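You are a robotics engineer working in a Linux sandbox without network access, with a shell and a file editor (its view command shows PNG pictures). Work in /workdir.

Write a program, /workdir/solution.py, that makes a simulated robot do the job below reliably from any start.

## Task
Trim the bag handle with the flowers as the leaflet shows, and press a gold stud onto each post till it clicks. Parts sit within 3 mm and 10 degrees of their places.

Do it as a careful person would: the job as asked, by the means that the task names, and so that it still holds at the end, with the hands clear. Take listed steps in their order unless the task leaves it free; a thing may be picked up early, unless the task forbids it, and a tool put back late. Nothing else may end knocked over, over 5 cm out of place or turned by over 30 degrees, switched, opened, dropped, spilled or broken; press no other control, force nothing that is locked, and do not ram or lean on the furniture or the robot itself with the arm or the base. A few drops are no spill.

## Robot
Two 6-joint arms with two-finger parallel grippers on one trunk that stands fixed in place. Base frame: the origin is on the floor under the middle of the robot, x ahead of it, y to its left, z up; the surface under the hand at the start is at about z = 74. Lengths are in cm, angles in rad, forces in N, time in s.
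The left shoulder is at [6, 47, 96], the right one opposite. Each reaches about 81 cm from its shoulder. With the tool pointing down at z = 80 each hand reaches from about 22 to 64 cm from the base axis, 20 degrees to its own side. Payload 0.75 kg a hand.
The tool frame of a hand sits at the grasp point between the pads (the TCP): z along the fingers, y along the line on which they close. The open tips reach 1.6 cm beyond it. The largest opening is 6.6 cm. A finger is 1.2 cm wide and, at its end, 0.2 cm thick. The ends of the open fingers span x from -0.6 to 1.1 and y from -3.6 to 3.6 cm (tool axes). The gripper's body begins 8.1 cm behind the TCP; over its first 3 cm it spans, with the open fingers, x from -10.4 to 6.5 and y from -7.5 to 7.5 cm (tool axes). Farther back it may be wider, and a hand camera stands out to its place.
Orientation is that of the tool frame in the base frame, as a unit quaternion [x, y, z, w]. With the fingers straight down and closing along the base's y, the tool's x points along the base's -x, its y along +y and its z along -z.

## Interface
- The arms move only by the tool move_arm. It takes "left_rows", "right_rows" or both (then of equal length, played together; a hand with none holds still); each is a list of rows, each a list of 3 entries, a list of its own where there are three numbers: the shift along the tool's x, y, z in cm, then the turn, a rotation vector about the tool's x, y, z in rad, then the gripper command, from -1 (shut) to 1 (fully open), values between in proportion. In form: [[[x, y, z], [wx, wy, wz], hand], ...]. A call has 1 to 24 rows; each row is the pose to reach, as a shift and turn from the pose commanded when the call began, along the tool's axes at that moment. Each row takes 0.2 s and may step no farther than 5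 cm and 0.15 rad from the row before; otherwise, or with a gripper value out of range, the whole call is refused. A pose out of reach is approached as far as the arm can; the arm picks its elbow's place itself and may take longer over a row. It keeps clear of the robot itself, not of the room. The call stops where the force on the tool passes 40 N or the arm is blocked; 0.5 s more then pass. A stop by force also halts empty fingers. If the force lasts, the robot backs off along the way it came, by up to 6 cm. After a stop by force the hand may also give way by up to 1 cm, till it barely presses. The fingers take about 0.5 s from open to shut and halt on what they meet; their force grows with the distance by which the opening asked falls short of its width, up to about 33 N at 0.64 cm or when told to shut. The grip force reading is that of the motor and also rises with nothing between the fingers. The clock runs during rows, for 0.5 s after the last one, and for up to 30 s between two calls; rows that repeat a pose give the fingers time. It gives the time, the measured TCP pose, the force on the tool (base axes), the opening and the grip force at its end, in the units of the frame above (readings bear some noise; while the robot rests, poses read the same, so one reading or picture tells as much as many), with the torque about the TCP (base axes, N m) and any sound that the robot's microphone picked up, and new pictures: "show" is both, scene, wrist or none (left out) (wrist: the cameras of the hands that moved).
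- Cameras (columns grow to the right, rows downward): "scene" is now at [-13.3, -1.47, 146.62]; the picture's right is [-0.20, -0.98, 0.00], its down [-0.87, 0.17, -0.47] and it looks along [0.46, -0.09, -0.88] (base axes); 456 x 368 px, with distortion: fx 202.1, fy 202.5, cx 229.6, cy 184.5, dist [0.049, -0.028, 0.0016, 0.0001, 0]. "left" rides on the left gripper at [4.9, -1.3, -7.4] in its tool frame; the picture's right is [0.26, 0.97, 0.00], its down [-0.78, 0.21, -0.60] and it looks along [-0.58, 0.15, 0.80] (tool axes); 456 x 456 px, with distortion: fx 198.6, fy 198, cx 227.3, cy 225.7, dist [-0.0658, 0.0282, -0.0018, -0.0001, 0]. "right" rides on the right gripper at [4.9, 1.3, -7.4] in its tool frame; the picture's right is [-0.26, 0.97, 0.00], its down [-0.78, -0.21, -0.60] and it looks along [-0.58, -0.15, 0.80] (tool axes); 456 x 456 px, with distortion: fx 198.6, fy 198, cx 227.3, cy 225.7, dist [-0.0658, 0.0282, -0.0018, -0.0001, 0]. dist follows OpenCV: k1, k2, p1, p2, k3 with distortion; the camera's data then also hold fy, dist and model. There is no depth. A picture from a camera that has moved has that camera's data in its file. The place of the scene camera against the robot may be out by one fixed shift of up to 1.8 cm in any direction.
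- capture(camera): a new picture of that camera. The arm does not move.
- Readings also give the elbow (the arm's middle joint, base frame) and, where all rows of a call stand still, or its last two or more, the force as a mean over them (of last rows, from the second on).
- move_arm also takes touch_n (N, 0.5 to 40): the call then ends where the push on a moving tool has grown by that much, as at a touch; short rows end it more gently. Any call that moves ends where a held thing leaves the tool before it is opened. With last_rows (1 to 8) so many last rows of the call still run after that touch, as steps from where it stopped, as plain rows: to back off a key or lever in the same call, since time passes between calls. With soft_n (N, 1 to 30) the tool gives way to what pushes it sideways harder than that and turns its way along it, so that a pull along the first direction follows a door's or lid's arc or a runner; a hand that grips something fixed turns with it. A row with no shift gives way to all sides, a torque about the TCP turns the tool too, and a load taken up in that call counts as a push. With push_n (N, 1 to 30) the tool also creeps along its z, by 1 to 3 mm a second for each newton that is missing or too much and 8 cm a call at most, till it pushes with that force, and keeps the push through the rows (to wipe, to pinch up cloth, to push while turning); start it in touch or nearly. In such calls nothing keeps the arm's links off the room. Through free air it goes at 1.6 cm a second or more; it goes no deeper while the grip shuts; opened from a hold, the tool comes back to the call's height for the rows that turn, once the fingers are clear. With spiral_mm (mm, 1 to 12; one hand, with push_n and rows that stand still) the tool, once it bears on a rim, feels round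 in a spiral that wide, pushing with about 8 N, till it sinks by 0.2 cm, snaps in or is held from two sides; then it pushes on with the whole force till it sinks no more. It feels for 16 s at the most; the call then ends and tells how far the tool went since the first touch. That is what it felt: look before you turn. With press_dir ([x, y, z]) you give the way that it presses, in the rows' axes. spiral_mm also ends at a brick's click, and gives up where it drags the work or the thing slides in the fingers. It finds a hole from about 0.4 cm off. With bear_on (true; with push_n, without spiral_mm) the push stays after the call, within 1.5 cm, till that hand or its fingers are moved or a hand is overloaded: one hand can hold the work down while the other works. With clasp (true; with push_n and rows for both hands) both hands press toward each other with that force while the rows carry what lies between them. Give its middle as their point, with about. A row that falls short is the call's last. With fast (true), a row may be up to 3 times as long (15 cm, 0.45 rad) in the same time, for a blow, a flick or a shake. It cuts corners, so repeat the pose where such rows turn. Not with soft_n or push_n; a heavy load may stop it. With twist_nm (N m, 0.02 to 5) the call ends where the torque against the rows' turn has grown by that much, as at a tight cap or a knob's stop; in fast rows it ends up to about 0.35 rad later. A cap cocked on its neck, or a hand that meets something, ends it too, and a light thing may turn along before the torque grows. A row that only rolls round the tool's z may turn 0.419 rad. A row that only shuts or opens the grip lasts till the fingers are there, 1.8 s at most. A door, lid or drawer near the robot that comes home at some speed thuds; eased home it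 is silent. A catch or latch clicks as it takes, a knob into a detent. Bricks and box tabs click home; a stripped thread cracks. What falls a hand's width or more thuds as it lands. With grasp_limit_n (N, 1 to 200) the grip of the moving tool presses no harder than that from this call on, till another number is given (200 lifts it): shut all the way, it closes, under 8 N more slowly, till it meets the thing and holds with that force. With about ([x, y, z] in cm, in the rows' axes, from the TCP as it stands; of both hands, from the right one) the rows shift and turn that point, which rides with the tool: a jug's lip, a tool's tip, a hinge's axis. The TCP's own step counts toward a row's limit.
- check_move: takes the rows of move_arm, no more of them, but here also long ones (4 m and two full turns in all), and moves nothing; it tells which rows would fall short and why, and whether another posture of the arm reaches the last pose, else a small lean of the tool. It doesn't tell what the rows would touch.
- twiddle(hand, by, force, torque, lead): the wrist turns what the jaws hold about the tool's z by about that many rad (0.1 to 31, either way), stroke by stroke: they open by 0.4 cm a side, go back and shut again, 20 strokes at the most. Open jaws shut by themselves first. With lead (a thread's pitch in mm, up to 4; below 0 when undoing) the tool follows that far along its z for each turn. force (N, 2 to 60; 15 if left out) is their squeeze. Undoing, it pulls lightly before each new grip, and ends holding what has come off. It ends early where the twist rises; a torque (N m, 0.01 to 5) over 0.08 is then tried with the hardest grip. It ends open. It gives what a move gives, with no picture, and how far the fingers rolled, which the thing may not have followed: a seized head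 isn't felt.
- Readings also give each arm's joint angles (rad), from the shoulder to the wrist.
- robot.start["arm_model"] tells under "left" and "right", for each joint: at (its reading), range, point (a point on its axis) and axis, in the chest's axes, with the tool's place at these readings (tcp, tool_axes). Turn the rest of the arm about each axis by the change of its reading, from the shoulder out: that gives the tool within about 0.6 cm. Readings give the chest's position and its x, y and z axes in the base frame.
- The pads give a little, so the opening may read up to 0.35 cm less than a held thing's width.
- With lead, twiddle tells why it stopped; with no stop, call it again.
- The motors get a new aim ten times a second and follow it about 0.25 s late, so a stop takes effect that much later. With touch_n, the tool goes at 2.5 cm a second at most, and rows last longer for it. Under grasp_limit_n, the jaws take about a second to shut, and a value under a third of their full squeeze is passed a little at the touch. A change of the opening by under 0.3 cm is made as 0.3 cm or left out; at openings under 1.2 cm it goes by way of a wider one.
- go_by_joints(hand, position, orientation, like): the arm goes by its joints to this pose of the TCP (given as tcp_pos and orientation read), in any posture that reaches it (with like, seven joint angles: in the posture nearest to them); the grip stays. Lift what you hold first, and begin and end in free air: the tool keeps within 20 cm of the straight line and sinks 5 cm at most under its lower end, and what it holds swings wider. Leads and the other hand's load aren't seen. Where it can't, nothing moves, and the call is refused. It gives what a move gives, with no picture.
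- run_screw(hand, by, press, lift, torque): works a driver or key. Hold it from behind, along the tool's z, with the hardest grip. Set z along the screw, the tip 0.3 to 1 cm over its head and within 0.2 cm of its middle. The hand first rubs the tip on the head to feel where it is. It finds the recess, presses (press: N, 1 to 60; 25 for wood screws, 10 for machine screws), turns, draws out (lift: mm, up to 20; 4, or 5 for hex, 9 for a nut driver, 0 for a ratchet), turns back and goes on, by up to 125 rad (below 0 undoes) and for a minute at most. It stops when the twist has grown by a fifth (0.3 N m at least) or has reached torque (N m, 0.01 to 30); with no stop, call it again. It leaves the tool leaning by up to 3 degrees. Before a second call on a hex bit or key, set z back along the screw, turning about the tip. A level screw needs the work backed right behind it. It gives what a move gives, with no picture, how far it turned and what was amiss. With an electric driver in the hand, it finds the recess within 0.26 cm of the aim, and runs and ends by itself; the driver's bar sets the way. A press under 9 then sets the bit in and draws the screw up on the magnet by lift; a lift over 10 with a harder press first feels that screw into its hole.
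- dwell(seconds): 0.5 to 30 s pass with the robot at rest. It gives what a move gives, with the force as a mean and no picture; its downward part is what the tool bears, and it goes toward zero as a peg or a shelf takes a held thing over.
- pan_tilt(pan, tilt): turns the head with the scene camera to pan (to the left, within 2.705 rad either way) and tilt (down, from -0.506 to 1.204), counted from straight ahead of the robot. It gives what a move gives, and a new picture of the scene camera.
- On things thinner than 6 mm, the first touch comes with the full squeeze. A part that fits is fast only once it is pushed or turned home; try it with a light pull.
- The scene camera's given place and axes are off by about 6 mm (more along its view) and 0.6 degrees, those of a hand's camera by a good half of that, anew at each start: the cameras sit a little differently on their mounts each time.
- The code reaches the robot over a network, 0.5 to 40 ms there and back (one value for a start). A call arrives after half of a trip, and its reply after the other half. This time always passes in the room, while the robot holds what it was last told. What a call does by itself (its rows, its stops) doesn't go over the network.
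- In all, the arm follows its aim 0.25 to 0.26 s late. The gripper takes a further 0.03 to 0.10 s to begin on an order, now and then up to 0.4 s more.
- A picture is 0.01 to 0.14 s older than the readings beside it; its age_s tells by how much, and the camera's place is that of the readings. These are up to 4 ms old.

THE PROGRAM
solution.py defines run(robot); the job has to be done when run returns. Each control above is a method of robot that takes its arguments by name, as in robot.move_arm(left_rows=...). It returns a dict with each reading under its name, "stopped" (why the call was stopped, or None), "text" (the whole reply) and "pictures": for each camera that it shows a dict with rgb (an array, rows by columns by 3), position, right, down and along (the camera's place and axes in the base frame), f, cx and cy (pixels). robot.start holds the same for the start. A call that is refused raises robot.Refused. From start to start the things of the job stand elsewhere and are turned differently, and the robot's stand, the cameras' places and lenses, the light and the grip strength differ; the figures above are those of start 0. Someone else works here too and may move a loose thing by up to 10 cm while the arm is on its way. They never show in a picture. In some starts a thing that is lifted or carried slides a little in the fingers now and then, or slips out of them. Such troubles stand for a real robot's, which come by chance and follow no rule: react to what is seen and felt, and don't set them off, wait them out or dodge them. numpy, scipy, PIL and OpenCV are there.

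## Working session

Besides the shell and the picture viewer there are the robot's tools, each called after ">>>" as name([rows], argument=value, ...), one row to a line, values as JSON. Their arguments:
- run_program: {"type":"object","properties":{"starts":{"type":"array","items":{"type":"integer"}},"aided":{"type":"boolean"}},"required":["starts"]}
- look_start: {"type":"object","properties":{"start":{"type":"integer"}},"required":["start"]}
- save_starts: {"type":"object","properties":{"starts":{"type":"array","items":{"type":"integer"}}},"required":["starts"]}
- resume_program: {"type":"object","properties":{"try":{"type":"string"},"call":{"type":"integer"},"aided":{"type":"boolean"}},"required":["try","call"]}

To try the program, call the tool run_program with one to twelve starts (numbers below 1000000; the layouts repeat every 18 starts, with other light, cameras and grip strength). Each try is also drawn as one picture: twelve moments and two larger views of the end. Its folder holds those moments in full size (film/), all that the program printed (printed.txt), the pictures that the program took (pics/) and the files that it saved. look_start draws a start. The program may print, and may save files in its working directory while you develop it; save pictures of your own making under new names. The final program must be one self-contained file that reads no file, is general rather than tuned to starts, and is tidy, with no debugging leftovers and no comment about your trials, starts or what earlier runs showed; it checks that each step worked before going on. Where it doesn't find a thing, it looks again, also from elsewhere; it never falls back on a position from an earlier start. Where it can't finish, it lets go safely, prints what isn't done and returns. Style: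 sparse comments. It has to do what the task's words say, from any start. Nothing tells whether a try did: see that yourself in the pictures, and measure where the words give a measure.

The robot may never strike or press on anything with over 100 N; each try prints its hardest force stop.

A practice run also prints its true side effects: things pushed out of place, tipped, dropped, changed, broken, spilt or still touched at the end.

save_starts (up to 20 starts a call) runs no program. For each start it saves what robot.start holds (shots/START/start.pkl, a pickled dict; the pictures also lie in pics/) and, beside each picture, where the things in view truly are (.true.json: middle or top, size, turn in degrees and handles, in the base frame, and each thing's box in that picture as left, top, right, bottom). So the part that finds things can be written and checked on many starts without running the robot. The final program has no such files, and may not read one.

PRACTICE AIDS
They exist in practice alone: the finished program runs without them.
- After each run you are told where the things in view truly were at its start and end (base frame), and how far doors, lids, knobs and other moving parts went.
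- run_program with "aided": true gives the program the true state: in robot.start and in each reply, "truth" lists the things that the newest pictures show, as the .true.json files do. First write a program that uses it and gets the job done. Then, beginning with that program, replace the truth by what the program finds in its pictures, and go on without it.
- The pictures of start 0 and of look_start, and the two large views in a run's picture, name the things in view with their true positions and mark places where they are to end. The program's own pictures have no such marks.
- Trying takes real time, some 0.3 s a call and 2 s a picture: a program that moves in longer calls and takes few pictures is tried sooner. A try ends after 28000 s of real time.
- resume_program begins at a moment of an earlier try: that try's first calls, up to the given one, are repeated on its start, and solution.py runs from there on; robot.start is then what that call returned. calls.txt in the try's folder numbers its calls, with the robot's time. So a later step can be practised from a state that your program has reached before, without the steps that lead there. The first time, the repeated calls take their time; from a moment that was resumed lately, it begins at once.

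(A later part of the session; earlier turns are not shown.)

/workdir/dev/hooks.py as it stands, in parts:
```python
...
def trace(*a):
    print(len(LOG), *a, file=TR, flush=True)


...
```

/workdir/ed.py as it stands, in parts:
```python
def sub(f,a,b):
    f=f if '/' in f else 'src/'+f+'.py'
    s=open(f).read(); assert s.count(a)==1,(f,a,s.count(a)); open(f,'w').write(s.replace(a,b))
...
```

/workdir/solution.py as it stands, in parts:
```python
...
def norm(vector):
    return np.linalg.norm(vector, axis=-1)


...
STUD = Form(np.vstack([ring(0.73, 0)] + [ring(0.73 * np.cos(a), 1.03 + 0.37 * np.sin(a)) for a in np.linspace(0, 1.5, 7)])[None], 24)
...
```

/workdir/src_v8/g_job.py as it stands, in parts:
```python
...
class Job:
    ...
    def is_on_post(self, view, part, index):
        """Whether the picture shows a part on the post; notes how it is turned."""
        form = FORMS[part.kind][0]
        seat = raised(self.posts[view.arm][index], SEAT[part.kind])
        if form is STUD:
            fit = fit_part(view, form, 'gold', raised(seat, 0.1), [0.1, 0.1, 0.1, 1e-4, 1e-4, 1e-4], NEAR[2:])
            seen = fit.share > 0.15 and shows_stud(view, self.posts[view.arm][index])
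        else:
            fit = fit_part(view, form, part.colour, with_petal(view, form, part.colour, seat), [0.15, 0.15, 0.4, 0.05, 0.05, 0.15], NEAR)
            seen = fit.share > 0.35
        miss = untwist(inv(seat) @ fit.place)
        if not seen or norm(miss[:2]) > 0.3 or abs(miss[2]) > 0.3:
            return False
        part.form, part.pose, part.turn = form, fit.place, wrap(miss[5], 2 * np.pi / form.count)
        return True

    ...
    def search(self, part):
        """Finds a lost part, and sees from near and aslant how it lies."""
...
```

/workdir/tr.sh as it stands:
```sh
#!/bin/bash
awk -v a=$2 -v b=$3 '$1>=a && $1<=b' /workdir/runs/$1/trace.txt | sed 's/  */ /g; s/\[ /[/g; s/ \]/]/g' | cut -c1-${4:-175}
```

```bash
cd /workdir && python - <<'E'
from ed import *
sub('g_job',"if not seen or norm(miss[:2]) > 0.3 or abs(miss[2]) > 0.3:","if not (seen and norm(miss[:2]) < 0.45 and -0.8 < miss[2] < 0.3):")
E
grep -n "miss\[:2\]) < 0.45" src/g_job.py && ./mk.sh dev/hooks.py && python -c "import ast;ast.parse(open('solution.py').read())" && cat t_on.py | head -5; python - <<'E'
import re,glob,numpy as np
R=[]
for f in sorted(glob.glob('/workdir/runs/0[234]*/trace.txt')):
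    L=open(f).read().split('\n')
    for a,b in zip(L,L[1:]):
        if ' is_on_post ' in b and ' part STUD' in a:
            m=re.search(r'sh ([\d.]+) \[(.*?)\] d \[(.*?)\] T\((\S+) (\S+) (\S+) y(\S+) t(\d+)\)',a)
            if not m: continue
            p=np.array(m[2].split(),float); d=np.array(m[3].split(),float)
            R.append((float(m[1]),np.hypot(*d[:2]),d[2]+.1,'True' in b,float(m[6])>76 and np.hypot(p[0]-float(m[4]),p[1]-float(m[5]))<1.8))
R=np.array(R)
for ok in (0,1):
  for res in (0,1):
    a=R[(R[:,4]==ok)&(R[:,3]==res)]
    if len(a): print('truly on',ok,'result',res,len(a),'sh',np.percentile(a[:,0],[0,50,100]).round(2),'lat',np.percentile(a[:,1],[50,98,100]).round(2),'dz',np.percentile(a[:,2],[0,2,50,98,100]).round(2))
E
```

```text
166:        if not (seen and norm(miss[:2]) < 0.45 and -0.8 < miss[2] < 0.3):
from lib import *
D=pickle.load(open('onset.pkl','rb'))
def mk(d):
    v=View.__new__(View); v.__dict__.update(d[4]); v.rgb=d[5].astype(np.float32); return v
def mottle(view,post):
truly on 0 result 0 21 sh [0.   0.15 0.27] lat [0.03 0.14 0.16] dz [0.04 0.05 0.1  0.17 0.18]
truly on 1 result 0 2 sh [0.19 0.26 0.33] lat [0.09 0.1  0.1 ] dz [0.06 0.06 0.06 0.07 0.07]
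truly on 1 result 1 335 sh [0.21 0.62 0.94] lat [0.06 0.14 0.16] dz [-0.02  0.02  0.08  0.15  0.25]
```

>>> run_program(starts=[211,214,215,216,217,218,219,220,221,222,223,224], aided=true)

```text
start 211: the program ran to its end; ended at 1187 s after 521 calls; force stops 0; side effects: none; picture: runs/043_start211/film.png
truly, at the start (base frame, cm): large flower middle [41.9, 37.2, 75.8], turned -35.0 degrees; large flower middle [33.7, 40.7, 75.8], turned -86.0 degrees; large flower middle [42.4, 29.3, 75.8], turned -18.0 degrees; large flower middle [34.7, 24.7, 75.8], turned -52.0 degrees; large flower middle [34.2, 32.7, 75.8], turned -69.0 degrees; small flower middle [34.8, -11.9, 75.8], turned -79.0 degrees; small flower middle [41.1, -15.8, 75.8], turned -28.0 degrees; small flower middle [35.4, -5.4, 75.8], turned -96.0 degrees; small flower middle [41.7, -9.3, 75.8], turned -45.0 degrees; small flower middle [34.2, -18.5, 75.8], turned -62.0 degrees; press stud middle [38.0, 12.5, 74.7], turned 100.0 degrees; press stud middle [25.9, -4.8, 74.7], turned -147.0 degrees; press stud middle [32.3, 51.8, 74.7], turned -179.0 degrees; press stud middle [36.7, 8.0, 74.7], turned -91.0 degrees; press stud middle [35.3, 17.5, 74.7], turned 131.0 degrees; small peg board middle [38.1, -12.2, 75.0], turned -96.0 degrees
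truly, at the end (base frame, cm): large flower middle [49.6, 23.2, 75.8], turned -90.0 degrees; large flower middle [49.6, 17.6, 75.8], turned -148.0 degrees; large flower middle [49.5, 12.0, 75.8], turned -27.0 degrees; large flower middle [49.6, 6.4, 75.8], turned -90.0 degrees; large flower middle [49.5, 0.7, 75.8], turned -149.0 degrees; small flower middle [49.6, 23.2, 76.1], turned -18.0 degrees; small flower middle [49.6, 17.7, 76.1], turned 57.0 degrees; small flower middle [49.5, 11.9, 76.1], turned -94.0 degrees; small flower middle [49.6, 0.7, 76.1], turned -18.0 degrees; press stud middle [49.5, 0.8, 76.8], turned -76.0 degrees; press stud middle [49.6, 23.2, 76.8], turned 105.0 degrees; press stud middle [49.6, 17.6, 76.8], turned -121.0 degrees; letter c stamp middle [37.4, -38.7, 76.0], turned -90.0 degrees; letter a stamp middle [37.4, -43.9, 76.0], turned -90.0 degrees; large peg board middle [38.1, 33.1, 75.0], turned -86.0 degrees; letter m stamp middle [37.4, -49.1, 76.0], turned -90.0 degrees
22 snag the left arm was stopped : the held thing left the tool; th
25 not on post 0 large
28 found LARGE T(56.1 26.5 74.0 y-100 t0)
232 snag post 5 is out of reach with this grip 
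239 not on post 4 small
250 found SMALL T(40.3 2.6 74.0 y16 t0)
270 straighten small 2 -6
344 snag something is in the way 
378 snag a gold stud missed its post 
385 not on post 1 stud
397 found STUD_LYING T(41.6 16.5 73.8 y-136 t90)
400 snag a pose is out of reach 
433 found STUD T(40.8 7.9 74.0 y-136 t0)
Done: ten flowers sit in their places and five studs have clicked.
END 0 2 3 0 1 | 0 3 -4 1 0 | 0.8 0.8 0.8 0.8 0.8
seated 15 calls 521 cpu 144

start 214: the program ran to its end; ended at 907 s after 390 calls; force stops 1, the hardest at 40 N; side effects: none; picture: runs/043_start214/film.png
truly, at the start (base frame, cm): large flower middle [40.1, 28.3, 75.8], turned -42.0 degrees; large flower middle [32.3, 32.7, 75.8], turned -93.0 degrees; large flower middle [39.7, 20.3, 75.8], turned -25.0 degrees; large flower middle [31.6, 16.7, 75.8], turned -59.0 degrees; large flower middle [31.9, 24.7, 75.8], turned -76.0 degrees; small flower middle [32.8, -17.6, 75.8], turned -76.0 degrees; small flower middle [39.3, -21.3, 75.8], turned -25.0 degrees; small flower middle [33.2, -11.0, 75.8], turned -93.0 degrees; small flower middle [39.7, -14.7, 75.8], turned -42.0 degrees; small flower middle [32.5, -24.2, 75.8], turned -59.0 degrees; press stud middle [23.0, 8.1, 74.7], turned 67.0 degrees; press stud middle [26.6, -10.1, 74.7], turned -71.0 degrees; press stud middle [54.9, 32.0, 74.7], turned -93.0 degrees; press stud middle [44.6, -3.9, 74.7], turned 46.0 degrees; press stud middle [27.6, 3.9, 74.7], turned -21.0 degrees; small peg board middle [36.1, -17.7, 75.0], turned -93.0 degrees
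truly, at the end (base frame, cm): large flower middle [49.6, 13.4, 75.8], turned -31.0 degrees; large flower middle [49.6, 7.8, 75.8], turned -152.0 degrees; large flower middle [49.6, 2.2, 75.8], turned 30.0 degrees; large flower middle [49.6, -3.4, 75.8], turned -32.0 degrees; large flower middle [49.6, -9.0, 75.8], turned -93.0 degrees; small flower middle [49.6, 13.3, 76.1], turned -91.0 degrees; small flower middle [49.6, 7.8, 76.1], turned 53.0 degrees; small flower middle [49.6, 2.1, 76.1], turned -91.0 degrees; small flower middle [49.6, -3.5, 76.1], turned -92.0 degrees; small flower middle [49.6, -9.1, 76.1], turned -21.0 degrees; press stud middle [49.6, 13.3, 76.8], turned -43.0 degrees; press stud middle [49.6, 2.1, 76.8], turned 5.0 degrees; press stud middle [49.6, 7.7, 76.8], turned -134.0 degrees; press stud middle [49.6, -9.1, 76.8], turned 99.0 degrees; press stud middle [49.6, -3.5, 76.8], turned -60.0 degrees; letter c stamp middle [37.4, -48.7, 76.0], turned -90.0 degrees
329 snag a gold stud is not in the fingers 
344 found STUD T(44.6 -3.6 74.0 y47 t0)
374 snag the right arm was stopped ): the force on the tool passed it
Done: ten flowers sit in their places and five studs have clicked.
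END -1 -2 0 -2 -3 | -1 -1 -1 -2 -3 | 0.8 0.8 0.8 0.8 0.8
seated 15 calls 390 cpu 107

start 215: the program ran to its end; ended at 804 s after 357 calls; force stops 0; side effects: none; picture: runs/043_start215/film.png
truly, at the start (base frame, cm): large flower middle [35.6, 28.0, 75.8], turned -37.0 degrees; large flower middle [27.4, 31.7, 75.8], turned -88.0 degrees; large flower middle [35.9, 20.0, 75.8], turned -20.0 degrees; large flower middle [28.0, 15.7, 75.8], turned -54.0 degrees; large flower middle [27.7, 23.7, 75.8], turned -71.0 degrees; small flower middle [31.2, -18.4, 75.8], turned -76.0 degrees; small flower middle [37.7, -21.9, 75.8], turned -25.0 degrees; small flower middle [31.4, -11.8, 75.8], turned -93.0 degrees; small flower middle [37.9, -15.4, 75.8], turned -42.0 degrees; small flower middle [30.9, -25.0, 75.8], turned -59.0 degrees; press stud middle [31.4, 47.9, 74.7], turned 138.0 degrees; press stud middle [24.6, -13.7, 74.7], turned -62.0 degrees; press stud middle [47.5, 28.5, 74.7], turned -129.0 degrees; press stud middle [44.2, -4.0, 74.7], turned -129.0 degrees; press stud middle [34.9, 9.9, 74.7], turned -158.0 degrees; large peg board middle [31.7, 23.9, 75.0], turned -88.0 degrees
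truly, at the end (base frame, cm): large flower middle [49.5, 18.3, 75.8], turned -30.0 degrees; large flower middle [49.5, 12.6, 75.8], turned -30.0 degrees; large flower middle [49.5, 7.1, 75.8], turned -29.0 degrees; large flower middle [49.5, 1.5, 75.8], turned -91.0 degrees; large flower middle [49.5, -4.1, 75.8], turned -150.0 degrees; small flower middle [49.6, 18.2, 76.1], turned -18.0 degrees; small flower middle [49.6, 12.7, 76.1], turned 53.0 degrees; small flower middle [49.5, 1.4, 76.1], turned -91.0 degrees; small flower middle [49.6, -4.1, 76.1], turned -17.0 degrees; press stud middle [49.6, 18.3, 76.8], turned 124.0 degrees; press stud middle [49.5, 1.5, 76.8], turned 45.0 degrees; press stud middle [49.6, 12.7, 76.8], turned -69.0 degrees; letter c stamp middle [37.4, -43.7, 76.0], turned -90.0 degrees; letter a stamp middle [37.4, -48.9, 76.0], turned -90.0 degrees; letter e stamp middle [43.6, -43.7, 76.0], turned -90.0 degrees; large peg board middle [31.5, 24.2, 75.0], turned -87.0 degrees
267 snag a gold stud is lost from sight 
276 found STUD T(29.6 5.5 74.0 y-164 t0)
316 no click 3 34
Done: ten flowers sit in their places and five studs have clicked.
END 0 0 1 -1 0 | 0 -1 0 -1 1 | 0.8 0.8 0.8 0.8 0.8
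seated 15 calls 357 cpu 94

start 216: the program ran to its end; ended at 872 s after 381 calls; force stops 0; side effects: none; picture: runs/043_start216/film.png
truly, at the start (base frame, cm): large flower middle [39.5, 27.3, 75.8], turned -39.0 degrees; large flower middle [31.6, 31.3, 75.8], turned -90.0 degrees; large flower middle [39.5, 19.3, 75.8], turned -22.0 degrees; large flower middle [31.4, 15.3, 75.8], turned -56.0 degrees; large flower middle [31.5, 23.3, 75.8], turned -73.0 degrees; small flower middle [40.3, -17.3, 75.8], turned -69.0 degrees; small flower middle [47.2, -20.2, 75.8], turned -18.0 degrees; small flower middle [39.9, -10.8, 75.8], turned -86.0 degrees; small flower middle [46.7, -13.6, 75.8], turned -35.0 degrees; small flower middle [40.8, -23.9, 75.8], turned -52.0 degrees; press stud middle [34.9, -2.8, 74.7], turned 52.0 degrees; press stud middle [33.7, -34.1, 74.7], turned 134.0 degrees; press stud middle [41.7, 1.9, 74.7], turned 91.0 degrees; press stud middle [60.6, 32.9, 74.7], turned -60.0 degrees; press stud middle [47.9, 8.4, 74.7], turned 30.0 degrees; small peg board middle [43.6, -17.1, 75.0], turned -86.0 degrees
truly, at the end (base frame, cm): large flower middle [54.6, 13.2, 75.8], turned -90.0 degrees; large flower middle [54.6, 7.6, 75.8], turned -90.0 degrees; large flower middle [54.6, 2.0, 75.8], turned 31.0 degrees; large flower middle [54.6, -3.6, 75.8], turned -90.0 degrees; large flower middle [54.6, -9.2, 75.8], turned -150.0 degrees; small flower middle [54.7, 13.2, 76.1], turned -17.0 degrees; small flower middle [54.7, 7.7, 76.1], turned 54.0 degrees; small flower middle [54.6, 1.9, 76.1], turned -89.0 degrees; small flower middle [54.7, -3.6, 76.1], turned -17.0 degrees; press stud middle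 [54.6, 13.2, 76.8], turned 67.0 degrees; press stud middle [54.6, 2.0, 76.8], turned -60.0 degrees; press stud middle [54.6, 7.6, 76.8], turned 61.0 degrees; letter c stamp middle [42.4, -48.7, 76.0], turned -90.0 degrees; large peg board middle [35.4, 23.3, 75.0], turned -90.0 degrees; letter a stamp middle [42.4, -53.9, 76.0], turned -90.0 degrees; letter e stamp middle [48.6, -48.7, 76.0], turned -90.0 degrees
264 snag a gold stud is lost from sight 
279 found STUD T(41.8 8.7 74.0 y30 t0)
Done: ten flowers sit in their places and five studs have clicked.
END 0 0 1 0 0 | 1 0 1 1 0 | 0.8 0.8 0.8 0.8 0.8
seated 15 calls 381 cpu 103

start 217: the program ran to its end; ended at 1256 s after 537 calls; force stops 1, the hardest at 49 N; side effects: none; picture: runs/043_start217/film.png
truly, at the start (base frame, cm): large flower middle [35.5, 22.6, 75.8], turned -33.0 degrees; large flower middle [27.1, 25.7, 75.8], turned -84.0 degrees; large flower middle [36.4, 14.6, 75.8], turned -16.0 degrees; large flower middle [28.9, 9.8, 75.8], turned -50.0 degrees; large flower middle [28.0, 17.7, 75.8], turned -67.0 degrees; small flower middle [34.4, -28.9, 75.8], turned -76.0 degrees; small flower middle [40.8, -32.6, 75.8], turned -25.0 degrees; small flower middle [34.7, -22.4, 75.8], turned -93.0 degrees; small flower middle [41.2, -26.0, 75.8], turned -42.0 degrees; small flower middle [34.0, -35.5, 75.8], turned -59.0 degrees; press stud middle [32.6, -8.9, 74.7], turned -154.0 degrees; press stud middle [37.8, -11.6, 74.7], turned 28.0 degrees; press stud middle [23.5, 2.2, 74.7], turned -49.0 degrees; press stud middle [27.5, -2.3, 74.7], turned 72.0 degrees; bag handle middle [49.5, -3.0, 75.9], turned -90.0 degrees; large peg board middle [31.9, 18.2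, 75.0], turned -84.0 degrees
truly, at the end (base frame, cm): large flower middle [49.4, 8.3, 75.8], turned -31.0 degrees; large flower middle [49.4, 2.7, 75.8], turned -90.0 degrees; large flower middle [49.4, -3.0, 75.8], turned 30.0 degrees; large flower middle [49.5, -8.5, 75.8], turned 148.0 degrees; large flower middle [49.4, -14.1, 75.8], turned -91.0 degrees; small flower middle [49.5, 8.3, 76.1], turned -17.0 degrees; small flower middle [49.5, 2.7, 76.1], turned 52.0 degrees; small flower middle [49.5, -3.0, 76.1], turned -17.0 degrees; press stud middle [49.4, 2.7, 76.8], turned -125.0 degrees; press stud middle [49.4, 8.3, 76.8], turned 41.0 degrees; small peg board middle [37.5, -29.4, 75.0], turned -93.0 degrees; letter c stamp middle [37.4, -53.7, 76.0], turned -90.0 degrees; letter e stamp middle [43.6, -53.7, 76.0], turned -90.0 degrees; letter a stamp middle [37.4, -58.9, 76.0], turned -90.0 degrees; large peg board middle [31.7, 18.4, 75.0], turned -83.0 degrees; heart stamp middle [43.6, -58.9, 76.0], turned -90.0 degrees
32 snag the left arm was stopped : the held thing left the tool; th
38 found LARGE T(30.1 14.6 74.5 y-116 t2)
56 found LARGE T(39.9 3.1 74.0 y-118 t0)
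109 snag the large white flower missed its post 
116 not on post 2 large
124 found LARGE T(39.5 -3.3 74.0 y48 t0)
145 snag the large purple flower has moved 
149 found LARGE T(28.2 10.3 73.5 y-70 t41)
169 snag the large yellow flower has moved 
173 found LARGE T(28.1 17.5 73.7 y-84 t40)
326 straighten small 4 5
337 straighten large 4 6
362 snag something is in the way 
372 found STUD T(23.5 2.2 74.0 y-49 t0)
468 no click 3 34
477 no click 3 38
486 no click 3 43
495 snag the right arm was stopped ): the force on the tool passed it
Done: ten flowers sit in their places and five studs have clicked.
END -1 0 0 -2 -1 | 1 -2 1 0 -5 | 0.8 0.8 0.8 0.8 0.8
seated 15 calls 537 cpu 130

start 218: the program ran to its end; ended at 1215 s after 537 calls; force stops 0; side effects: none; picture: runs/043_start218/film.png
truly, at the start (base frame, cm): large flower middle [47.8, 35.8, 75.8], turned -30.0 degrees; large flower middle [39.3, 38.5, 75.8], turned -81.0 degrees; large flower middle [49.0, 27.9, 75.8], turned -13.0 degrees; large flower middle [41.8, 22.7, 75.8], turned -47.0 degrees; large flower middle [40.5, 30.6, 75.8], turned -64.0 degrees; small flower middle [43.6, -18.4, 75.8], turned -75.0 degrees; small flower middle [50.2, -21.8, 75.8], turned -24.0 degrees; small flower middle [43.8, -11.8, 75.8], turned -92.0 degrees; small flower middle [50.4, -15.3, 75.8], turned -41.0 degrees; small flower middle [43.4, -24.9, 75.8], turned -58.0 degrees; press stud middle [41.0, -6.0, 74.7], turned -38.0 degrees; press stud middle [33.5, 34.1, 74.7], turned -9.0 degrees; press stud middle [36.9, -0.4, 74.7], turned -110.0 degrees; press stud middle [42.2, 14.0, 74.7], turned -170.0 degrees; press stud middle [49.4, 0.0, 74.7], turned -7.0 degrees; large peg board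 middle [44.5, 31.2, 75.0], turned -81.0 degrees
truly, at the end (base frame, cm): large flower middle [59.5, 18.1, 75.8], turned -90.0 degrees; large flower middle [59.5, 12.5, 75.8], turned -150.0 degrees; large flower middle [59.5, 7.0, 75.8], turned 26.0 degrees; large flower middle [59.5, 1.4, 75.8], turned -28.0 degrees; large flower middle [59.5, -4.3, 75.8], turned -154.0 degrees; small flower middle [59.6, 18.1, 76.1], turned -19.0 degrees; small flower middle [59.6, 12.6, 76.1], turned 54.0 degrees; press stud middle [59.5, 18.2, 76.8], turned 42.0 degrees; press stud middle [59.5, 12.6, 76.8], turned -124.0 degrees; large peg board middle [44.2, 31.3, 75.0], turned -81.0 degrees; letter c stamp middle [47.4, -43.7, 76.0], turned -90.0 degrees; letter a stamp middle [47.4, -48.9, 76.0], turned -90.0 degrees; letter m stamp middle [47.4, -54.1, 76.0], turned -90.0 degrees; letter e stamp middle [53.6, -43.7, 76.0], turned -90.0 degrees; heart stamp middle [53.6, -48.9, 76.0], turned -90.0 degrees; type board middle [50.5, -51.5, 74.3], turned -90.0 degrees
346 snag the left arm was stopped : the held thing left the tool; th
391 snag a gold stud missed its post 
398 not on post 2 stud
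413 found STUD T(49.2 6.0 74.0 y-34 t0)
461 no click 3 34
468 no click 3 38
498 no click 4 34
509 straighten large 3 -13
520 straighten small 3 -10
Done: ten flowers sit in their places and five studs have clicked.
END 0 0 -4 2 -4 | -1 0 1 3 -1 | 0.8 0.8 0.8 0.8 0.8
seated 15 calls 537 cpu 141

start 219: the program ran to its end; ended at 1185 s after 525 calls; force stops 1, the hardest at 40 N; side effects: none; picture: runs/043_start219/film.png
truly, at the start (base frame, cm): large flower middle [48.7, 36.3, 75.8], turned -37.0 degrees; large flower middle [40.6, 40.1, 75.8], turned -88.0 degrees; large flower middle [48.9, 28.3, 75.8], turned -20.0 degrees; large flower middle [41.1, 24.1, 75.8], turned -54.0 degrees; large flower middle [40.8, 32.1, 75.8], turned -71.0 degrees; small flower middle [43.3, -8.8, 75.8], turned -88.0 degrees; small flower middle [48.9, -13.6, 75.8], turned -37.0 degrees; small flower middle [44.9, -2.4, 75.8], turned -105.0 degrees; small flower middle [50.5, -7.2, 75.8], turned -54.0 degrees; small flower middle [41.6, -15.2, 75.8], turned -71.0 degrees; press stud middle [35.7, 51.8, 74.7], turned 16.0 degrees; press stud middle [34.9, 20.8, 74.7], turned 18.0 degrees; press stud middle [47.2, 5.0, 74.7], turned 19.0 degrees; press stud middle [36.0, -24.3, 74.7], turned -42.0 degrees; press stud middle [33.7, 32.8, 74.7], turned -49.0 degrees; large peg board middle [44.8, 32.2, 75.0], turned -88.0 degrees
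truly, at the end (base frame, cm): large flower middle [59.6, 23.1, 75.8], turned -151.0 degrees; large flower middle [59.6, 17.5, 75.8], turned -149.0 degrees; large flower middle [59.6, 11.9, 75.8], turned -31.0 degrees; large flower middle [59.5, 6.3, 75.8], turned 30.0 degrees; large flower middle [59.5, 0.7, 75.8], turned -91.0 degrees; small flower middle [59.6, 23.0, 76.1], turned -89.0 degrees; small flower middle [59.6, 17.6, 76.1], turned 56.0 degrees; press stud middle [59.6, 23.1, 76.8], turned -9.0 degrees; press stud middle [59.6, 17.5, 76.8], turned 81.0 degrees; letter c stamp middle [47.4, -38.7, 76.0], turned -90.0 degrees; letter a stamp middle [47.4, -43.9, 76.0], turned -90.0 degrees; large peg board middle [44.6, 32.7, 75.0], turned -87.0 degrees; letter m stamp middle [47.4, -49.1, 76.0], turned -90.0 degrees; letter e stamp middle [53.6, -38.7, 76.0], turned -90.0 degrees; type board middle [50.5, -46.5, 74.3], turned -90.0 degrees; heart stamp middle [53.6, -43.9, 76.0], turned -90.0 degrees
17 snag the left arm was stopped ): the held thing left the tool; t
20 not on post 0 large
23 found LARGE T(53.1 26.8 73.6 y-111 t11)
33 snag the left arm was stopped : the held thing left the tool; th
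39 found LARGE_OVER T(54.4 23.6 73.7 y-161 t165)
50 snag the large pink flower is not in the fingers 
55 found LARGE_OVER T(54.7 23.0 73.7 y-150 t165)
60 snag something is in the way 
63 found LARGE_OVER T(54.7 23.0 73.7 y-150 t165)
74 snag the large pink flower is not in the fingers 
79 found LARGE_OVER T(54.7 23.2 73.7 y-151 t165)
84 snag something is in the way 
87 found LARGE_OVER T(54.7 23.2 73.7 y-151 t165)
112 found LARGE T(46.1 12.8 74.0 y179 t0)
233 snag the small white flower is not in the fingers 
240 found SMALL T(43.0 -9.0 75.4 y-95 t0)
296 snag the left arm was stopped ): the held thing left the tool; t
299 not on post 2 small
307 found SMALL T(54.1 9.5 73.7 y141 t13)
451 no click 2 34
Done: ten flowers sit in their places and five studs have clicked.
END -1 1 -1 0 -1 | 1 2 -2 1 1 | 0.8 0.8 0.8 0.8 0.8
seated 15 calls 525 cpu 118

start 220: the program ran to its end; ended at 944 s after 435 calls; force stops 0; side effects: none; picture: runs/043_start220/film.png
truly, at the start (base frame, cm): large flower middle [46.3, 17.2, 75.8], turned -40.0 degrees; large flower middle [38.4, 21.4, 75.8], turned -91.0 degrees; large flower middle [46.1, 9.2, 75.8], turned -23.0 degrees; large flower middle [38.1, 5.4, 75.8], turned -57.0 degrees; large flower middle [38.2, 13.4, 75.8], turned -74.0 degrees; small flower middle [41.4, -30.8, 75.8], turned -59.0 degrees; small flower middle [48.6, -32.3, 75.8], turned -8.0 degrees; small flower middle [39.7, -24.4, 75.8], turned -76.0 degrees; small flower middle [47.0, -25.9, 75.8], turned -25.0 degrees; small flower middle [43.0, -37.2, 75.8], turned -42.0 degrees; press stud middle [45.0, -16.4, 74.7], turned 78.0 degrees; press stud middle [66.8, 8.6, 74.7], turned 178.0 degrees; press stud middle [56.1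, 15.9, 74.7], turned -34.0 degrees; press stud middle [34.4, -14.6, 74.7], turned -158.0 degrees; press stud middle [32.1, -27.0, 74.7], turned 38.0 degrees; small peg board middle [44.5, -29.9, 75.0], turned -76.0 degrees
truly, at the end (base frame, cm): large flower middle [59.5, 3.2, 75.8], turned -91.0 degrees; large flower middle [59.5, -2.4, 75.8], turned -29.0 degrees; large flower middle [59.5, -8.0, 75.8], turned -30.0 degrees; large flower middle [59.6, -13.6, 75.8], turned -89.0 degrees; large flower middle [59.6, -19.1, 75.8], turned -150.0 degrees; small flower middle [59.6, 3.2, 76.1], turned -23.0 degrees; small flower middle [59.5, -2.4, 76.1], turned -86.0 degrees; small flower middle [59.5, -8.1, 76.1], turned -89.0 degrees; small flower middle [59.6, -13.7, 76.1], turned -91.0 degrees; small flower middle [59.7, -19.2, 76.1], turned -17.0 degrees; press stud middle [59.5, -13.6, 76.8], turned 53.0 degrees; press stud middle [59.5, -2.4, 76.8], turned 179.0 degrees; press stud middle [59.5, 3.2, 76.8], turned -163.0 degrees; press stud middle [59.5, -8.0, 76.8], turned 145.0 degrees; press stud middle [59.6, -19.2, 76.8], turned 16.0 degrees; small peg board middle [44.4, -30.2, 75.0], turned -76.0 degrees
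290 no click 0 34
424 straighten large 0 -17
Done: ten flowers sit in their places and five studs have clicked.
END -1 1 0 1 0 | -5 4 1 -1 1 | 0.8 0.8 0.8 0.8 0.8
seated 15 calls 435 cpu 107

start 221: the program ran to its end; ended at 1889 s after 793 calls; force stops 0; side effects: none; picture: runs/043_start221/film.png
truly, at the start (base frame, cm): large flower middle [37.0, 22.9, 75.8], turned -48.0 degrees; large flower middle [29.7, 28.1, 75.8], turned -99.0 degrees; large flower middle [35.9, 15.0, 75.8], turned -31.0 degrees; large flower middle [27.4, 12.3, 75.8], turned -65.0 degrees; large flower middle [28.5, 20.2, 75.8], turned -82.0 degrees; small flower middle [31.5, -21.6, 75.8], turned -73.0 degrees; small flower middle [38.2, -24.8, 75.8], turned -22.0 degrees; small flower middle [31.5, -15.0, 75.8], turned -90.0 degrees; small flower middle [38.1, -18.3, 75.8], turned -39.0 degrees; small flower middle [31.5, -28.2, 75.8], turned -56.0 degrees; press stud middle [25.5, -18.7, 74.7], turned -41.0 degrees; press stud middle [33.4, 35.5, 74.7], turned -82.0 degrees; press stud middle [29.9, -5.2, 74.7], turned 2.0 degrees; press stud middle [41.5, -4.2, 74.7], turned -94.0 degrees; press stud middle [44.4, -13.2, 74.7], turned 62.0 degrees; large peg board middle [32.5, 19.6, 75.0], turned -99.0 degrees
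truly, at the end (base frame, cm): large flower middle [49.5, 8.3, 75.8], turned -31.0 degrees; large flower middle [49.5, 2.7, 75.8], turned -31.0 degrees; large flower middle [49.5, -2.9, 75.8], turned 29.0 degrees; large flower middle [49.5, -8.5, 75.8], turned -149.0 degrees; large flower middle [49.5, -14.1, 75.8], turned -152.0 degrees; small flower middle [49.6, 8.3, 76.1], turned -18.0 degrees; small flower middle [49.6, 2.7, 76.1], turned -18.0 degrees; small flower middle [49.5, -3.0, 76.1], turned -89.0 degrees; small flower middle [49.6, -8.5, 76.1], turned -18.0 degrees; press stud middle [49.6, 8.3, 76.8], turned -32.0 degrees; press stud middle [49.6, 2.7, 76.8], turned 29.0 degrees; press stud middle [49.6, -2.9, 76.8], turned 91.0 degrees; letter c stamp middle [37.4, -53.7, 76.0], turned -90.0 degrees; small peg board middle [34.5, -21.7, 75.0], turned -91.0 degrees; letter e stamp middle [43.6, -53.7, 76.0], turned -90.0 degrees; large peg board middle [31.6, 19.6, 75.0], turned -101.0 degrees
49 snag the large white flower is not in the fingers 
53 found LARGE T(35.0 14.9 75.4 y-15 t0)
97 snag the large white flower missed its post 
104 not on post 2 large
111 found LARGE T(59.3 -3.3 74.0 y-29 t0)
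125 snag the large white flower has swung in the fingers 
132 not on post 2 large
139 found LARGE T(59.0 -3.4 74.0 y-15 t0)
153 snag the large white flower has swung in the fingers 
160 not on post 2 large
167 found LARGE T(59.1 -3.4 74.0 y-14 t0)
182 snag the large white flower has swung in the fingers 
189 not on post 2 large
196 found LARGE T(58.9 -3.3 74.0 y1 t0)
233 snag the large white flower has swung in the fingers 
240 not on post 2 large
247 found LARGE T(58.9 -3.0 74.0 y1 t0)
266 snag the large white flower has swung in the fingers 
273 not on post 2 large
280 found LARGE T(58.9 -3.1 74.0 y2 t0)
295 snag the large white flower has swung in the fingers 
302 not on post 2 large
309 found LARGE T(59.0 -3.3 74.0 y-45 t0)
325 snag the large white flower has swung in the fingers 
332 not on post 2 large
339 found LARGE T(58.6 -3.3 74.0 y-45 t0)
354 snag the large white flower has swung in the fingers 
361 not on post 2 large
393 not on post 2 large
424 not on post 2 large
454 not on post 2 large
Done: ten flowers sit in their places and five studs have clicked.
END -1 -1 -1 1 -2 | 0 0 1 0 -3 | 0.8 0.8 0.8 0.8 0.8
seated 15 calls 793 cpu 183

start 222: the program ran to its end; ended at 863 s after 382 calls; force stops 0; side effects: none; picture: runs/043_start222/film.png
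truly, at the start (base frame, cm): large flower middle [40.9, 24.8, 75.8], turned -46.0 degrees; large flower middle [33.4, 29.8, 75.8], turned -97.0 degrees; large flower middle [39.9, 16.9, 75.8], turned -29.0 degrees; large flower middle [31.4, 13.9, 75.8], turned -63.0 degrees; large flower middle [32.4, 21.9, 75.8], turned -80.0 degrees; small flower middle [28.9, -18.9, 75.8], turned -76.0 degrees; small flower middle [35.3, -22.6, 75.8], turned -25.0 degrees; small flower middle [29.3, -12.3, 75.8], turned -93.0 degrees; small flower middle [35.7, -16.0, 75.8], turned -42.0 degrees; small flower middle [28.5, -25.5, 75.8], turned -59.0 degrees; press stud middle [36.2, 0.7, 74.7], turned -49.0 degrees; press stud middle [26.6, -32.9, 74.7], turned -140.0 degrees; press stud middle [32.1, 1.5, 74.7], turned 95.0 degrees; press stud middle [29.4, 6.6, 74.7], turned 16.0 degrees; press stud middle [44.7, 2.8, 74.7], turned 84.0 degrees; large peg board middle [36.4, 21.4, 75.0], turned -97.0 degrees
truly, at the end (base frame, cm): large flower middle [49.6, 13.3, 75.8], turned -31.0 degrees; large flower middle [49.6, 7.7, 75.8], turned -149.0 degrees; large flower middle [49.5, 2.1, 75.8], turned 30.0 degrees; large flower middle [49.6, -3.5, 75.8], turned -91.0 degrees; large flower middle [49.6, -9.1, 75.8], turned -90.0 degrees; small flower middle [49.5, 13.2, 76.1], turned -91.0 degrees; small flower middle [49.6, 7.8, 76.1], turned 54.0 degrees; small flower middle [49.6, 2.1, 76.1], turned -91.0 degrees; small flower middle [49.7, -3.5, 76.1], turned -21.0 degrees; press stud middle [49.6, -3.5, 76.8], turned -48.0 degrees; press stud middle [49.6, 7.7, 76.8], turned 109.0 degrees; press stud middle [49.6, 13.3, 76.8], turned 27.0 degrees; press stud middle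 [49.6, 2.1, 76.8], turned 4.0 degrees; letter c stamp middle [37.4, -48.7, 76.0], turned -90.0 degrees; letter e stamp middle [43.6, -48.7, 76.0], turned -90.0 degrees; letter a stamp middle [37.4, -53.9, 76.0], turned -90.0 degrees
243 no click 0 34
305 no click 2 34
340 no click 3 34
Done: ten flowers sit in their places and five studs have clicked.
END -1 1 0 -1 0 | -1 0 -1 -3 -1 | 0.8 0.8 0.8 0.8 0.8
seated 15 calls 382 cpu 103

start 223: the program ran to its end; ended at 903 s after 396 calls; force stops 1, the hardest at 42 N; side effects: none; picture: runs/043_start223/film.png
truly, at the start (base frame, cm): large flower middle [36.8, 25.8, 75.8], turned -34.0 degrees; large flower middle [28.5, 29.0, 75.8], turned -85.0 degrees; large flower middle [37.6, 17.8, 75.8], turned -17.0 degrees; large flower middle [30.0, 13.1, 75.8], turned -51.0 degrees; large flower middle [29.2, 21.0, 75.8], turned -68.0 degrees; small flower middle [33.9, -18.4, 75.8], turned -66.0 degrees; small flower middle [40.9, -20.8, 75.8], turned -15.0 degrees; small flower middle [33.1, -11.9, 75.8], turned -83.0 degrees; small flower middle [40.1, -14.2, 75.8], turned -32.0 degrees; small flower middle [34.8, -24.9, 75.8], turned -49.0 degrees; press stud middle [29.2, -36.1, 74.7], turned -168.0 degrees; press stud middle [47.6, 29.5, 74.7], turned -44.0 degrees; press stud middle [37.7, -2.2, 74.7], turned 51.0 degrees; press stud middle [22.5, -19.2, 74.7], turned -6.0 degrees; press stud middle [24.0, 3.3, 74.7], turned -126.0 degrees; large peg board middle [33.2, 21.4, 75.0], turned -85.0 degrees
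truly, at the end (base frame, cm): large flower middle [49.6, 13.2, 75.8], turned -32.0 degrees; large flower middle [49.6, 7.7, 75.8], turned -30.0 degrees; large flower middle [49.6, 2.0, 75.8], turned 31.0 degrees; large flower middle [49.6, -3.5, 75.8], turned -90.0 degrees; large flower middle [49.6, -9.2, 75.8], turned -87.0 degrees; small flower middle [49.7, 13.2, 76.1], turned -19.0 degrees; small flower middle [49.7, 7.7, 76.1], turned 55.0 degrees; small flower middle [49.6, 1.9, 76.1], turned -90.0 degrees; small flower middle [49.7, -3.5, 76.1], turned -18.0 degrees; small flower middle [49.6, -9.3, 76.1], turned -87.0 degrees; press stud middle [49.6, 13.2, 76.8], turned -71.0 degrees; press stud middle [49.6, 7.6, 76.8], turned 64.0 degrees; press stud middle [49.6, -3.6, 76.8], turned 70.0 degrees; press stud middle [49.6, 2.0, 76.8], turned 29.0 degrees; letter c stamp middle [37.4, -48.7, 76.0], turned -90.0 degrees; letter e stamp middle [43.6, -48.7, 76.0], turned -90.0 degrees
276 snag the left arm was stopped : the force on the tool passed its
Done: ten flowers sit in their places and five studs have clicked.
END -2 0 1 0 3 | -1 1 0 0 3 | 0.8 0.8 0.8 0.8 0.8
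seated 15 calls 396 cpu 101

start 224: the program ran to its end; ended at 846 s after 377 calls; force stops 1, the hardest at 40 N; side effects: none; picture: runs/043_start224/film.png
truly, at the start (base frame, cm): large flower middle [41.0, 17.1, 75.8], turned -47.0 degrees; large flower middle [33.6, 22.1, 75.8], turned -98.0 degrees; large flower middle [40.0, 9.1, 75.8], turned -30.0 degrees; large flower middle [31.5, 6.2, 75.8], turned -64.0 degrees; large flower middle [32.6, 14.2, 75.8], turned -81.0 degrees; small flower middle [32.3, -22.3, 75.8], turned -84.0 degrees; small flower middle [38.2, -26.8, 75.8], turned -33.0 degrees; small flower middle [33.5, -15.8, 75.8], turned -101.0 degrees; small flower middle [39.4, -20.3, 75.8], turned -50.0 degrees; small flower middle [31.0, -28.8, 75.8], turned -67.0 degrees; press stud middle [25.1, -12.3, 74.7], turned 109.0 degrees; press stud middle [33.7, 39.2, 74.7], turned 19.0 degrees; press stud middle [22.0, 14.9, 74.7], turned -70.0 degrees; press stud middle [38.6, -7.6, 74.7], turned -106.0 degrees; press stud middle [29.1, -9.4, 74.7], turned -6.0 degrees; small peg board middle [35.5, -22.9, 75.0], turned -101.0 degrees
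truly, at the end (base frame, cm): large flower middle [49.5, 13.3, 75.8], turned -31.0 degrees; large flower middle [49.5, 7.7, 75.8], turned -90.0 degrees; large flower middle [49.6, 2.1, 75.8], turned -30.0 degrees; large flower middle [49.5, -3.5, 75.8], turned -90.0 degrees; large flower middle [49.6, -9.1, 75.8], turned -31.0 degrees; small flower middle [49.6, 13.3, 76.1], turned -19.0 degrees; small flower middle [49.6, 7.7, 76.1], turned -19.0 degrees; small flower middle [49.6, 2.0, 76.1], turned -90.0 degrees; small flower middle [49.5, -3.6, 76.1], turned -90.0 degrees; press stud middle [49.6, -3.5, 76.8], turned 176.0 degrees; press stud middle [49.6, 13.3, 76.8], turned -56.0 degrees; press stud middle [49.6, 7.7, 76.8], turned 139.0 degrees; press stud middle [49.6, 2.1, 76.8], turned 34.0 degrees; letter c stamp middle [37.4, -48.7, 76.0], turned -90.0 degrees; letter e stamp middle [43.6, -48.7, 76.0], turned -90.0 degrees; letter a stamp middle [37.4, -53.9, 76.0], turned -90.0 degrees
267 no click 1 34
318 no click 3 34
326 no click 3 38
336 snag the right arm was stopped ): the force on the tool passed it
363 no click 4 34
Done: ten flowers sit in their places and five studs have clicked.
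END -1 0 0 0 -1 | -1 -1 0 0 -3 | 0.8 0.8 0.8 0.8 0.8
seated 15 calls 377 cpu 109
```

```bash
cd /workdir && cp -r src src_v9 && ./tr.sh 043_start221 84 100 165; echo ...; ./tr.sh 043_start221 116 133 165
```

```text
84 part LARGE white sh 0.61 [49.65 -2.77 77.94] d [-0.04 -0.01 0.03 -0.48 -0.22 -0.04] T(49.3 -2.5 77.7 y30 t1)
84 hndl 2 [58, 60, 56, 0, 0, 0, 0] [49.72 -2.72 75.58] d [-0.01 -0.01 0.03 -0.01 -0. 0.] rel [0.02 -0.08 2.36 0.53 -0.31 0.17]
85 part LARGE white sh 0.63 [49.7 -2.63 77.73] d [-0.03 0. -0.03 0.07 0.23 0.05] T(49.4 -2.4 77.5 y30 t0)
85 hndl 2 [58, 56, 54, 0, 0, 0, 0] [49.72 -2.72 75.56] d [-0. 0. -0.02 0.04 0.04 0.02] rel [-0.12 -0.03 2.17 -0.02 0.35 0.19]
86 part LARGE white sh 0.66 [49.78 -2.71 77.48] d [0.04 -0.01 0.03 0.23 -0.03 -0.04] T(49.5 -2.4 77.3 y30 t0)
86 hndl 2 [54, 50, 58, 4, 0, 0, 0] [49.74 -2.75 75.59] d [0.02 0.01 0.03 -0.06 -0.01 0.03] rel [-0.06 0.04 1.89 0.19 0.41 -0.21]
87 part LARGE white sh 0.65 [49.74 -2.82 77.53] d [-0.01 -0. -0.01 -0.12 -0.07 -0.05] T(49.4 -2.5 77.3 y30 t0)
87 hndl 2 [57, 48, 57, 4, 0, 0, 0] [49.74 -2.74 75.56] d [-0.01 -0. -0.03 -0.02 -0.01 -0.01] rel [0.05 -0. 1.97 0.1 0.01 0.07]
88 part LARGE white sh 0.62 [49.98 -2.66 76.99] d [0.05 -0.01 -0. -0.06 0.21 -0.1] T(49.6 -2.4 76.8 y30 t0)
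88 hndl 2 [55, 38, 64, 27, 0, 0, 0] [49.78 -2.73 75.55] d [-0.02 0.04 -0.02 0.07 0.04 -0.01] rel [-0.09 0.2 1.44 0.03 0.23 -0.32]
89 part LARGE white sh 0.56 [49.91 -2.48 77.01] d [-0.04 0.01 0.01 -0.04 0.12 0.02] T(49.6 -2.2 76.8 y30 t0)
89 hndl 2 [56, 34, 68, 24, 0, 0, 0] [49.75 -2.75 75.56] d [0.02 -0.03 0.01 0.06 -0.05 0.02] rel [-0.29 0.15 1.45 0.24 0.46 -0.01]
90 part LARGE white sh 0.65 [49.66 -2.71 77.56] d [0.02 0. -0.01 0.16 -0.32 0.26] T(49.3 -2.4 77.3 y30 t1)
90 hndl 2 [58, 50, 58, 4, 0, 0, 0] [49.73 -2.73 75.57] d [-0.02 -0.02 0.01 -0.07 -0. -0.03] rel [-0.03 -0.07 1.98 -0.27 -0.21 0.2]
91 part LARGE white sh 0.64 [49.95 -2.23 77.84] d [0. 0.02 0. -0.02 -0.06 0.] T(49.6 -2.0 77.6 y30 t0)
91 hndl 2 [53, 62, 51, 0, 0, 0, 0] [49.71 -2.73 75.58] d [0. -0.02 0.01 -0.02 0.04 0.02] rel [-0.52 0.22 2.26 0.53 0.48 -0.15]
92 part LARGE white sh 0.68 [49.6 -2.49 77.34] d [0. -0. -0.02 0.16 0.02 -0.1] T(49.3 -2.2 77.1 y30 t1)
92 hndl 2 [59, 48, 58, 8, 0, 0, 0] [49.73 -2.74 75.57] d [0.01 0.02 -0.01 0. -0.05 -0.04] rel [-0.26 -0.14 1.77 0.03 0.14 0.1]
93 part LARGE white sh 0.65 [49.82 -2.45 77.81] d [-0.03 0. 0.03 -0.13 0.06 0.01] T(49.5 -2.2 77.6 y30 t1)
93 hndl 2 [56, 62, 59, 0, 0, 0, 0] [49.72 -2.74 75.57] d [-0. -0.01 0. 0.08 0.07 0.02] rel [-0.31 0.09 2.23 -0.04 -0.08 0.1]
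94 part LARGE white sh 0.65 [49.93 -2.43 77.66] d [0. 0.01 -0.02 -0.16 0.18 -0.23] T(49.6 -2.2 77.4 y30 t0)
94 hndl 2 [54, 56, 62, 3, 0, 0, 0] [49.71 -2.72 75.57] d [-0.01 -0.01 -0.01 -0.09 -0.03 0.] rel [-0.32 0.21 2.1 0.2 -0.09 -0.47]
96 part LARGE white sh 0.66 [49.99 -2.34 77.] d [0.03 -0.01 -0. 0.15 -0.26 0.1] T(49.6 -2.1 76.8 y30 t0)
96 hndl 2 [53, 39, 62, 26, 0, 0, 0] [49.74 -2.72 75.57] d [-0. 0.02 0. 0.02 0.02 0.1] rel [-0.41 0.24 1.42 0.23 0.4 -0.]
97 part LARGE white sh 0.62 [50.02 -2.29 76.98] d [-0.01 -0.01 -0.01 -0.11 0.13 0.13] T(49.7 -2.0 76.8 y30 t1)
97 hndl 2 [55, 38, 60, 26, 0, 0, 0] [49.72 -2.74 75.56] d [0.02 -0.01 -0.01 -0.07 -0.04 -0.06] rel [-0.47 0.29 1.42 0.35 0.18 0.24]
97 SNAG the large white flower missed its post
97 RECOVER
98 LAY_DOWN
99 part LARGE white sh 0.14 [59.2 -3.5 78.49] d [-0.05 -0. -0.27 0.3 -0.42 -0.27] T(59.2 -3.2 78.7 y-31 t2)
99 part LARGE white sh 0.11 [59.52 -3.39 78.98] d [0.09 0.12 0.12 -1.72 3.47 2.99] T(59.2 -3.2 78.7 y-31 t2)
99 part LARGE white sh 0.12 [59.36 -3.51 78.82] d [0.03 -0.04 0.05 0.76 2.42 2.64] T(59.2 -3.2 78.7 y-31 t2)
99 part LARGE white sh 0.11 [59.2 -3.67 78.8] d [0.09 -0.05 0.03 1.13 0.14 0.32] T(59.2 -3.2 78.7 y-31 t2)
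99 part LARGE white sh 0.05 [59.04 -3.62 78.76] d [-0.01 0.01 -0.04 0.31 2.11 0.54] T(59.2 -3.2 78.7 y-31 t2)
99 clear True [59.2 -3.6 74.]
...
116 part LARGE white sh 0.63 [59.5 -3.52 73.95] d [0.04 0.03 0.02 -0.36 -0.28 -0.28] T(59.3 -3.3 74.0 y-29 t0)
117 part LARGE white sh 0.61 [59.65 -3.53 73.89] d [0.13 0.07 -0.06 0.08 0.7 0.88] T(59.3 -3.3 74.0 y-29 t0)
118 part LARGE white sh 0.58 [59.69 -3.51 73.91] d [0.02 0.04 0.03 0.09 0.07 -0.12] T(59.3 -3.3 74.0 y-29 t0)
120 part LARGE white sh 0.28 [59.51 -3.7 77.72] d [-0.13 0. -0.06 0.45 -0.37 0.88] T(59.2 -3.6 77.8 y-30 t1)
120 part LARGE white sh 0.13 [59.92 -3.56 78.04] d [0.08 0.2 0.13 -5.06 1.45 0.54] T(59.2 -3.6 77.8 y-30 t1)
120 part LARGE white sh 0.21 [59.72 -3.64 77.88] d [-0.03 0.06 0.08 -5.24 1.02 0.78] T(59.2 -3.6 77.8 y-30 t1)
120 part LARGE white sh 0.03 [59.53 -3.84 77.82] d [0.02 -0.01 0.02 0.17 0.69 -0.09] T(59.2 -3.6 77.8 y-30 t1)
120 part LARGE white sh 0.00 [59.44 -3.88 77.84] d [0.01 -0. 0. 0.22 0.09 0.11] T(59.2 -3.6 77.8 y-30 t1)
120 opening 4.49
120 THREAD 2
121 part LARGE white sh 0.63 [49.22 -3.23 78.67] d [-0.18 -0.08 0.01 0.52 -0.75 -0.55] T(48.9 -3.2 78.5 y30 t0)
121 hndl 2 [60, 60, 54, 0, 0, 0, 0] [49.7 -2.69 75.59] d [-0.32 0.3 0.14 0.42 -0.61 -0.8] rel [0.53 -0.47 3.08 -0.46 0.99 0.15]
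121 hndl 2 [61, 60, 54, 0, 0, 0, 0] [49.7 -2.69 75.6] d [-0.32 1.7 0.14 0.41 -0.61 -0.8] rel [0.53 -0.47 3.08 -0.46 0.98 0.14]
121 hndl 2 [60, 60, 54, 0, 0, 0, 0] [49.7 -2.69 75.6] d [-0.32 -1.1 0.14 0.42 -0.6 -0.8] rel [0.53 -0.47 3.08 -0.46 0.98 0.15]
122 part LARGE white sh 0.66 [49.64 -2.73 78.03] d [-0.05 -0.03 0.02 -0.07 0.18 -0.04] T(49.4 -2.6 77.8 y30 t1)
122 hndl 2 [58, 52, 55, 5, 0, 0, 0] [49.67 -2.71 75.56] d [0.02 -0.03 -0.03 -0.06 -0.03 0.08] rel [0. -0.03 2.47 0.29 -0.08 0.13]
123 part LARGE white sh 0.70 [49.83 -2.59 77.51] d [0.03 -0.02 -0.01 0.15 -0.03 0.1] T(49.5 -2.4 77.3 y30 t1)
123 hndl 2 [53, 50, 68, 23, 0, 0, 0] [49.68 -2.7 75.54] d [-0.01 0.01 -0.03 -0.02 0.04 0.06] rel [-0.13 0.14 1.97 0.27 -0.03 -0.08]
124 part LARGE white sh 0.69 [49.63 -2.63 77.43] d [-0.03 -0.02 0.03 -0.24 0.19 0.09] T(49.4 -2.5 77.2 y30 t1)
124 hndl 2 [55, 42, 60, 28, 0, 0, 0] [49.68 -2.7 75.56] d [-0. 0. 0.03 -0.07 -0.04 0.01] rel [-0.08 -0.06 1.86 -0.16 -0.39 -0.12]
125 part LARGE white sh 0.13 [49.59 -2.67 76.29] d [-0.13 -0.01 -0.19 -2. 0.28 3.23] T(49.4 -2.4 75.4 y28 t23)
125 part LARGE white sh 0.06 [49.81 -2.38 76.54] d [0.09 -0.05 0.01 -0.41 -0.79 0.88] T(49.4 -2.4 75.4 y28 t23)
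125 part LARGE white sh 0.04 [49.78 -2.44 76.55] d [0.09 0. 0.05 -0.37 -1.03 0.6] T(49.4 -2.4 75.4 y28 t23)
125 part LARGE white sh 0.50 [49.72 -2.67 76.73] d [0.01 -0.02 0.24 -6.13 3.27 -0.71] T(49.4 -2.4 75.4 y28 t23)
125 part LARGE white sh 0.43 [49.76 -2.67 76.75] d [0.07 0. 0.27 3.15 -1.53 0.19] T(49.4 -2.4 75.4 y28 t23)
125 SNAG the large white flower has swung in the fingers
125 RECOVER
126 LAY_DOWN
127 part LARGE white sh 0.04 [58.93 -3.66 78.34] d [-0.06 0. -0. 0.06 -0.13 0.26] T(58.8 -3.5 77.3 y-17 t25)
127 clear True [59.2 -3.6 74.]
132 hndl 2 [71, 116, 39, 42, 5, 5, 0] [49.38 -3.05 75.46] d [0.36 -0.29 -0.11 -0.16 0.61 0.65] rel 
132 hndl 2 [71, 116, 39, 43, 5, 5, 0] [49.38 -3.05 75.45] d [0.36 1.11 -0.11 -0.17 0.6 0.65] rel 
132 hndl 2 [70, 116, 39, 42, 5, 5, 0] [49.38 -3.05 75.45] d [0.36 -1.69 -0.11 -0.17 0.61 0.65] rel 
132 part LARGE white sh 0.00 [49.38 -3.05 75.45] d [-0. 0. 0. 0. 0. 0.] T(49.4 2.7 75.4 y-30 t0)
132 is_on_post False 0.0
```

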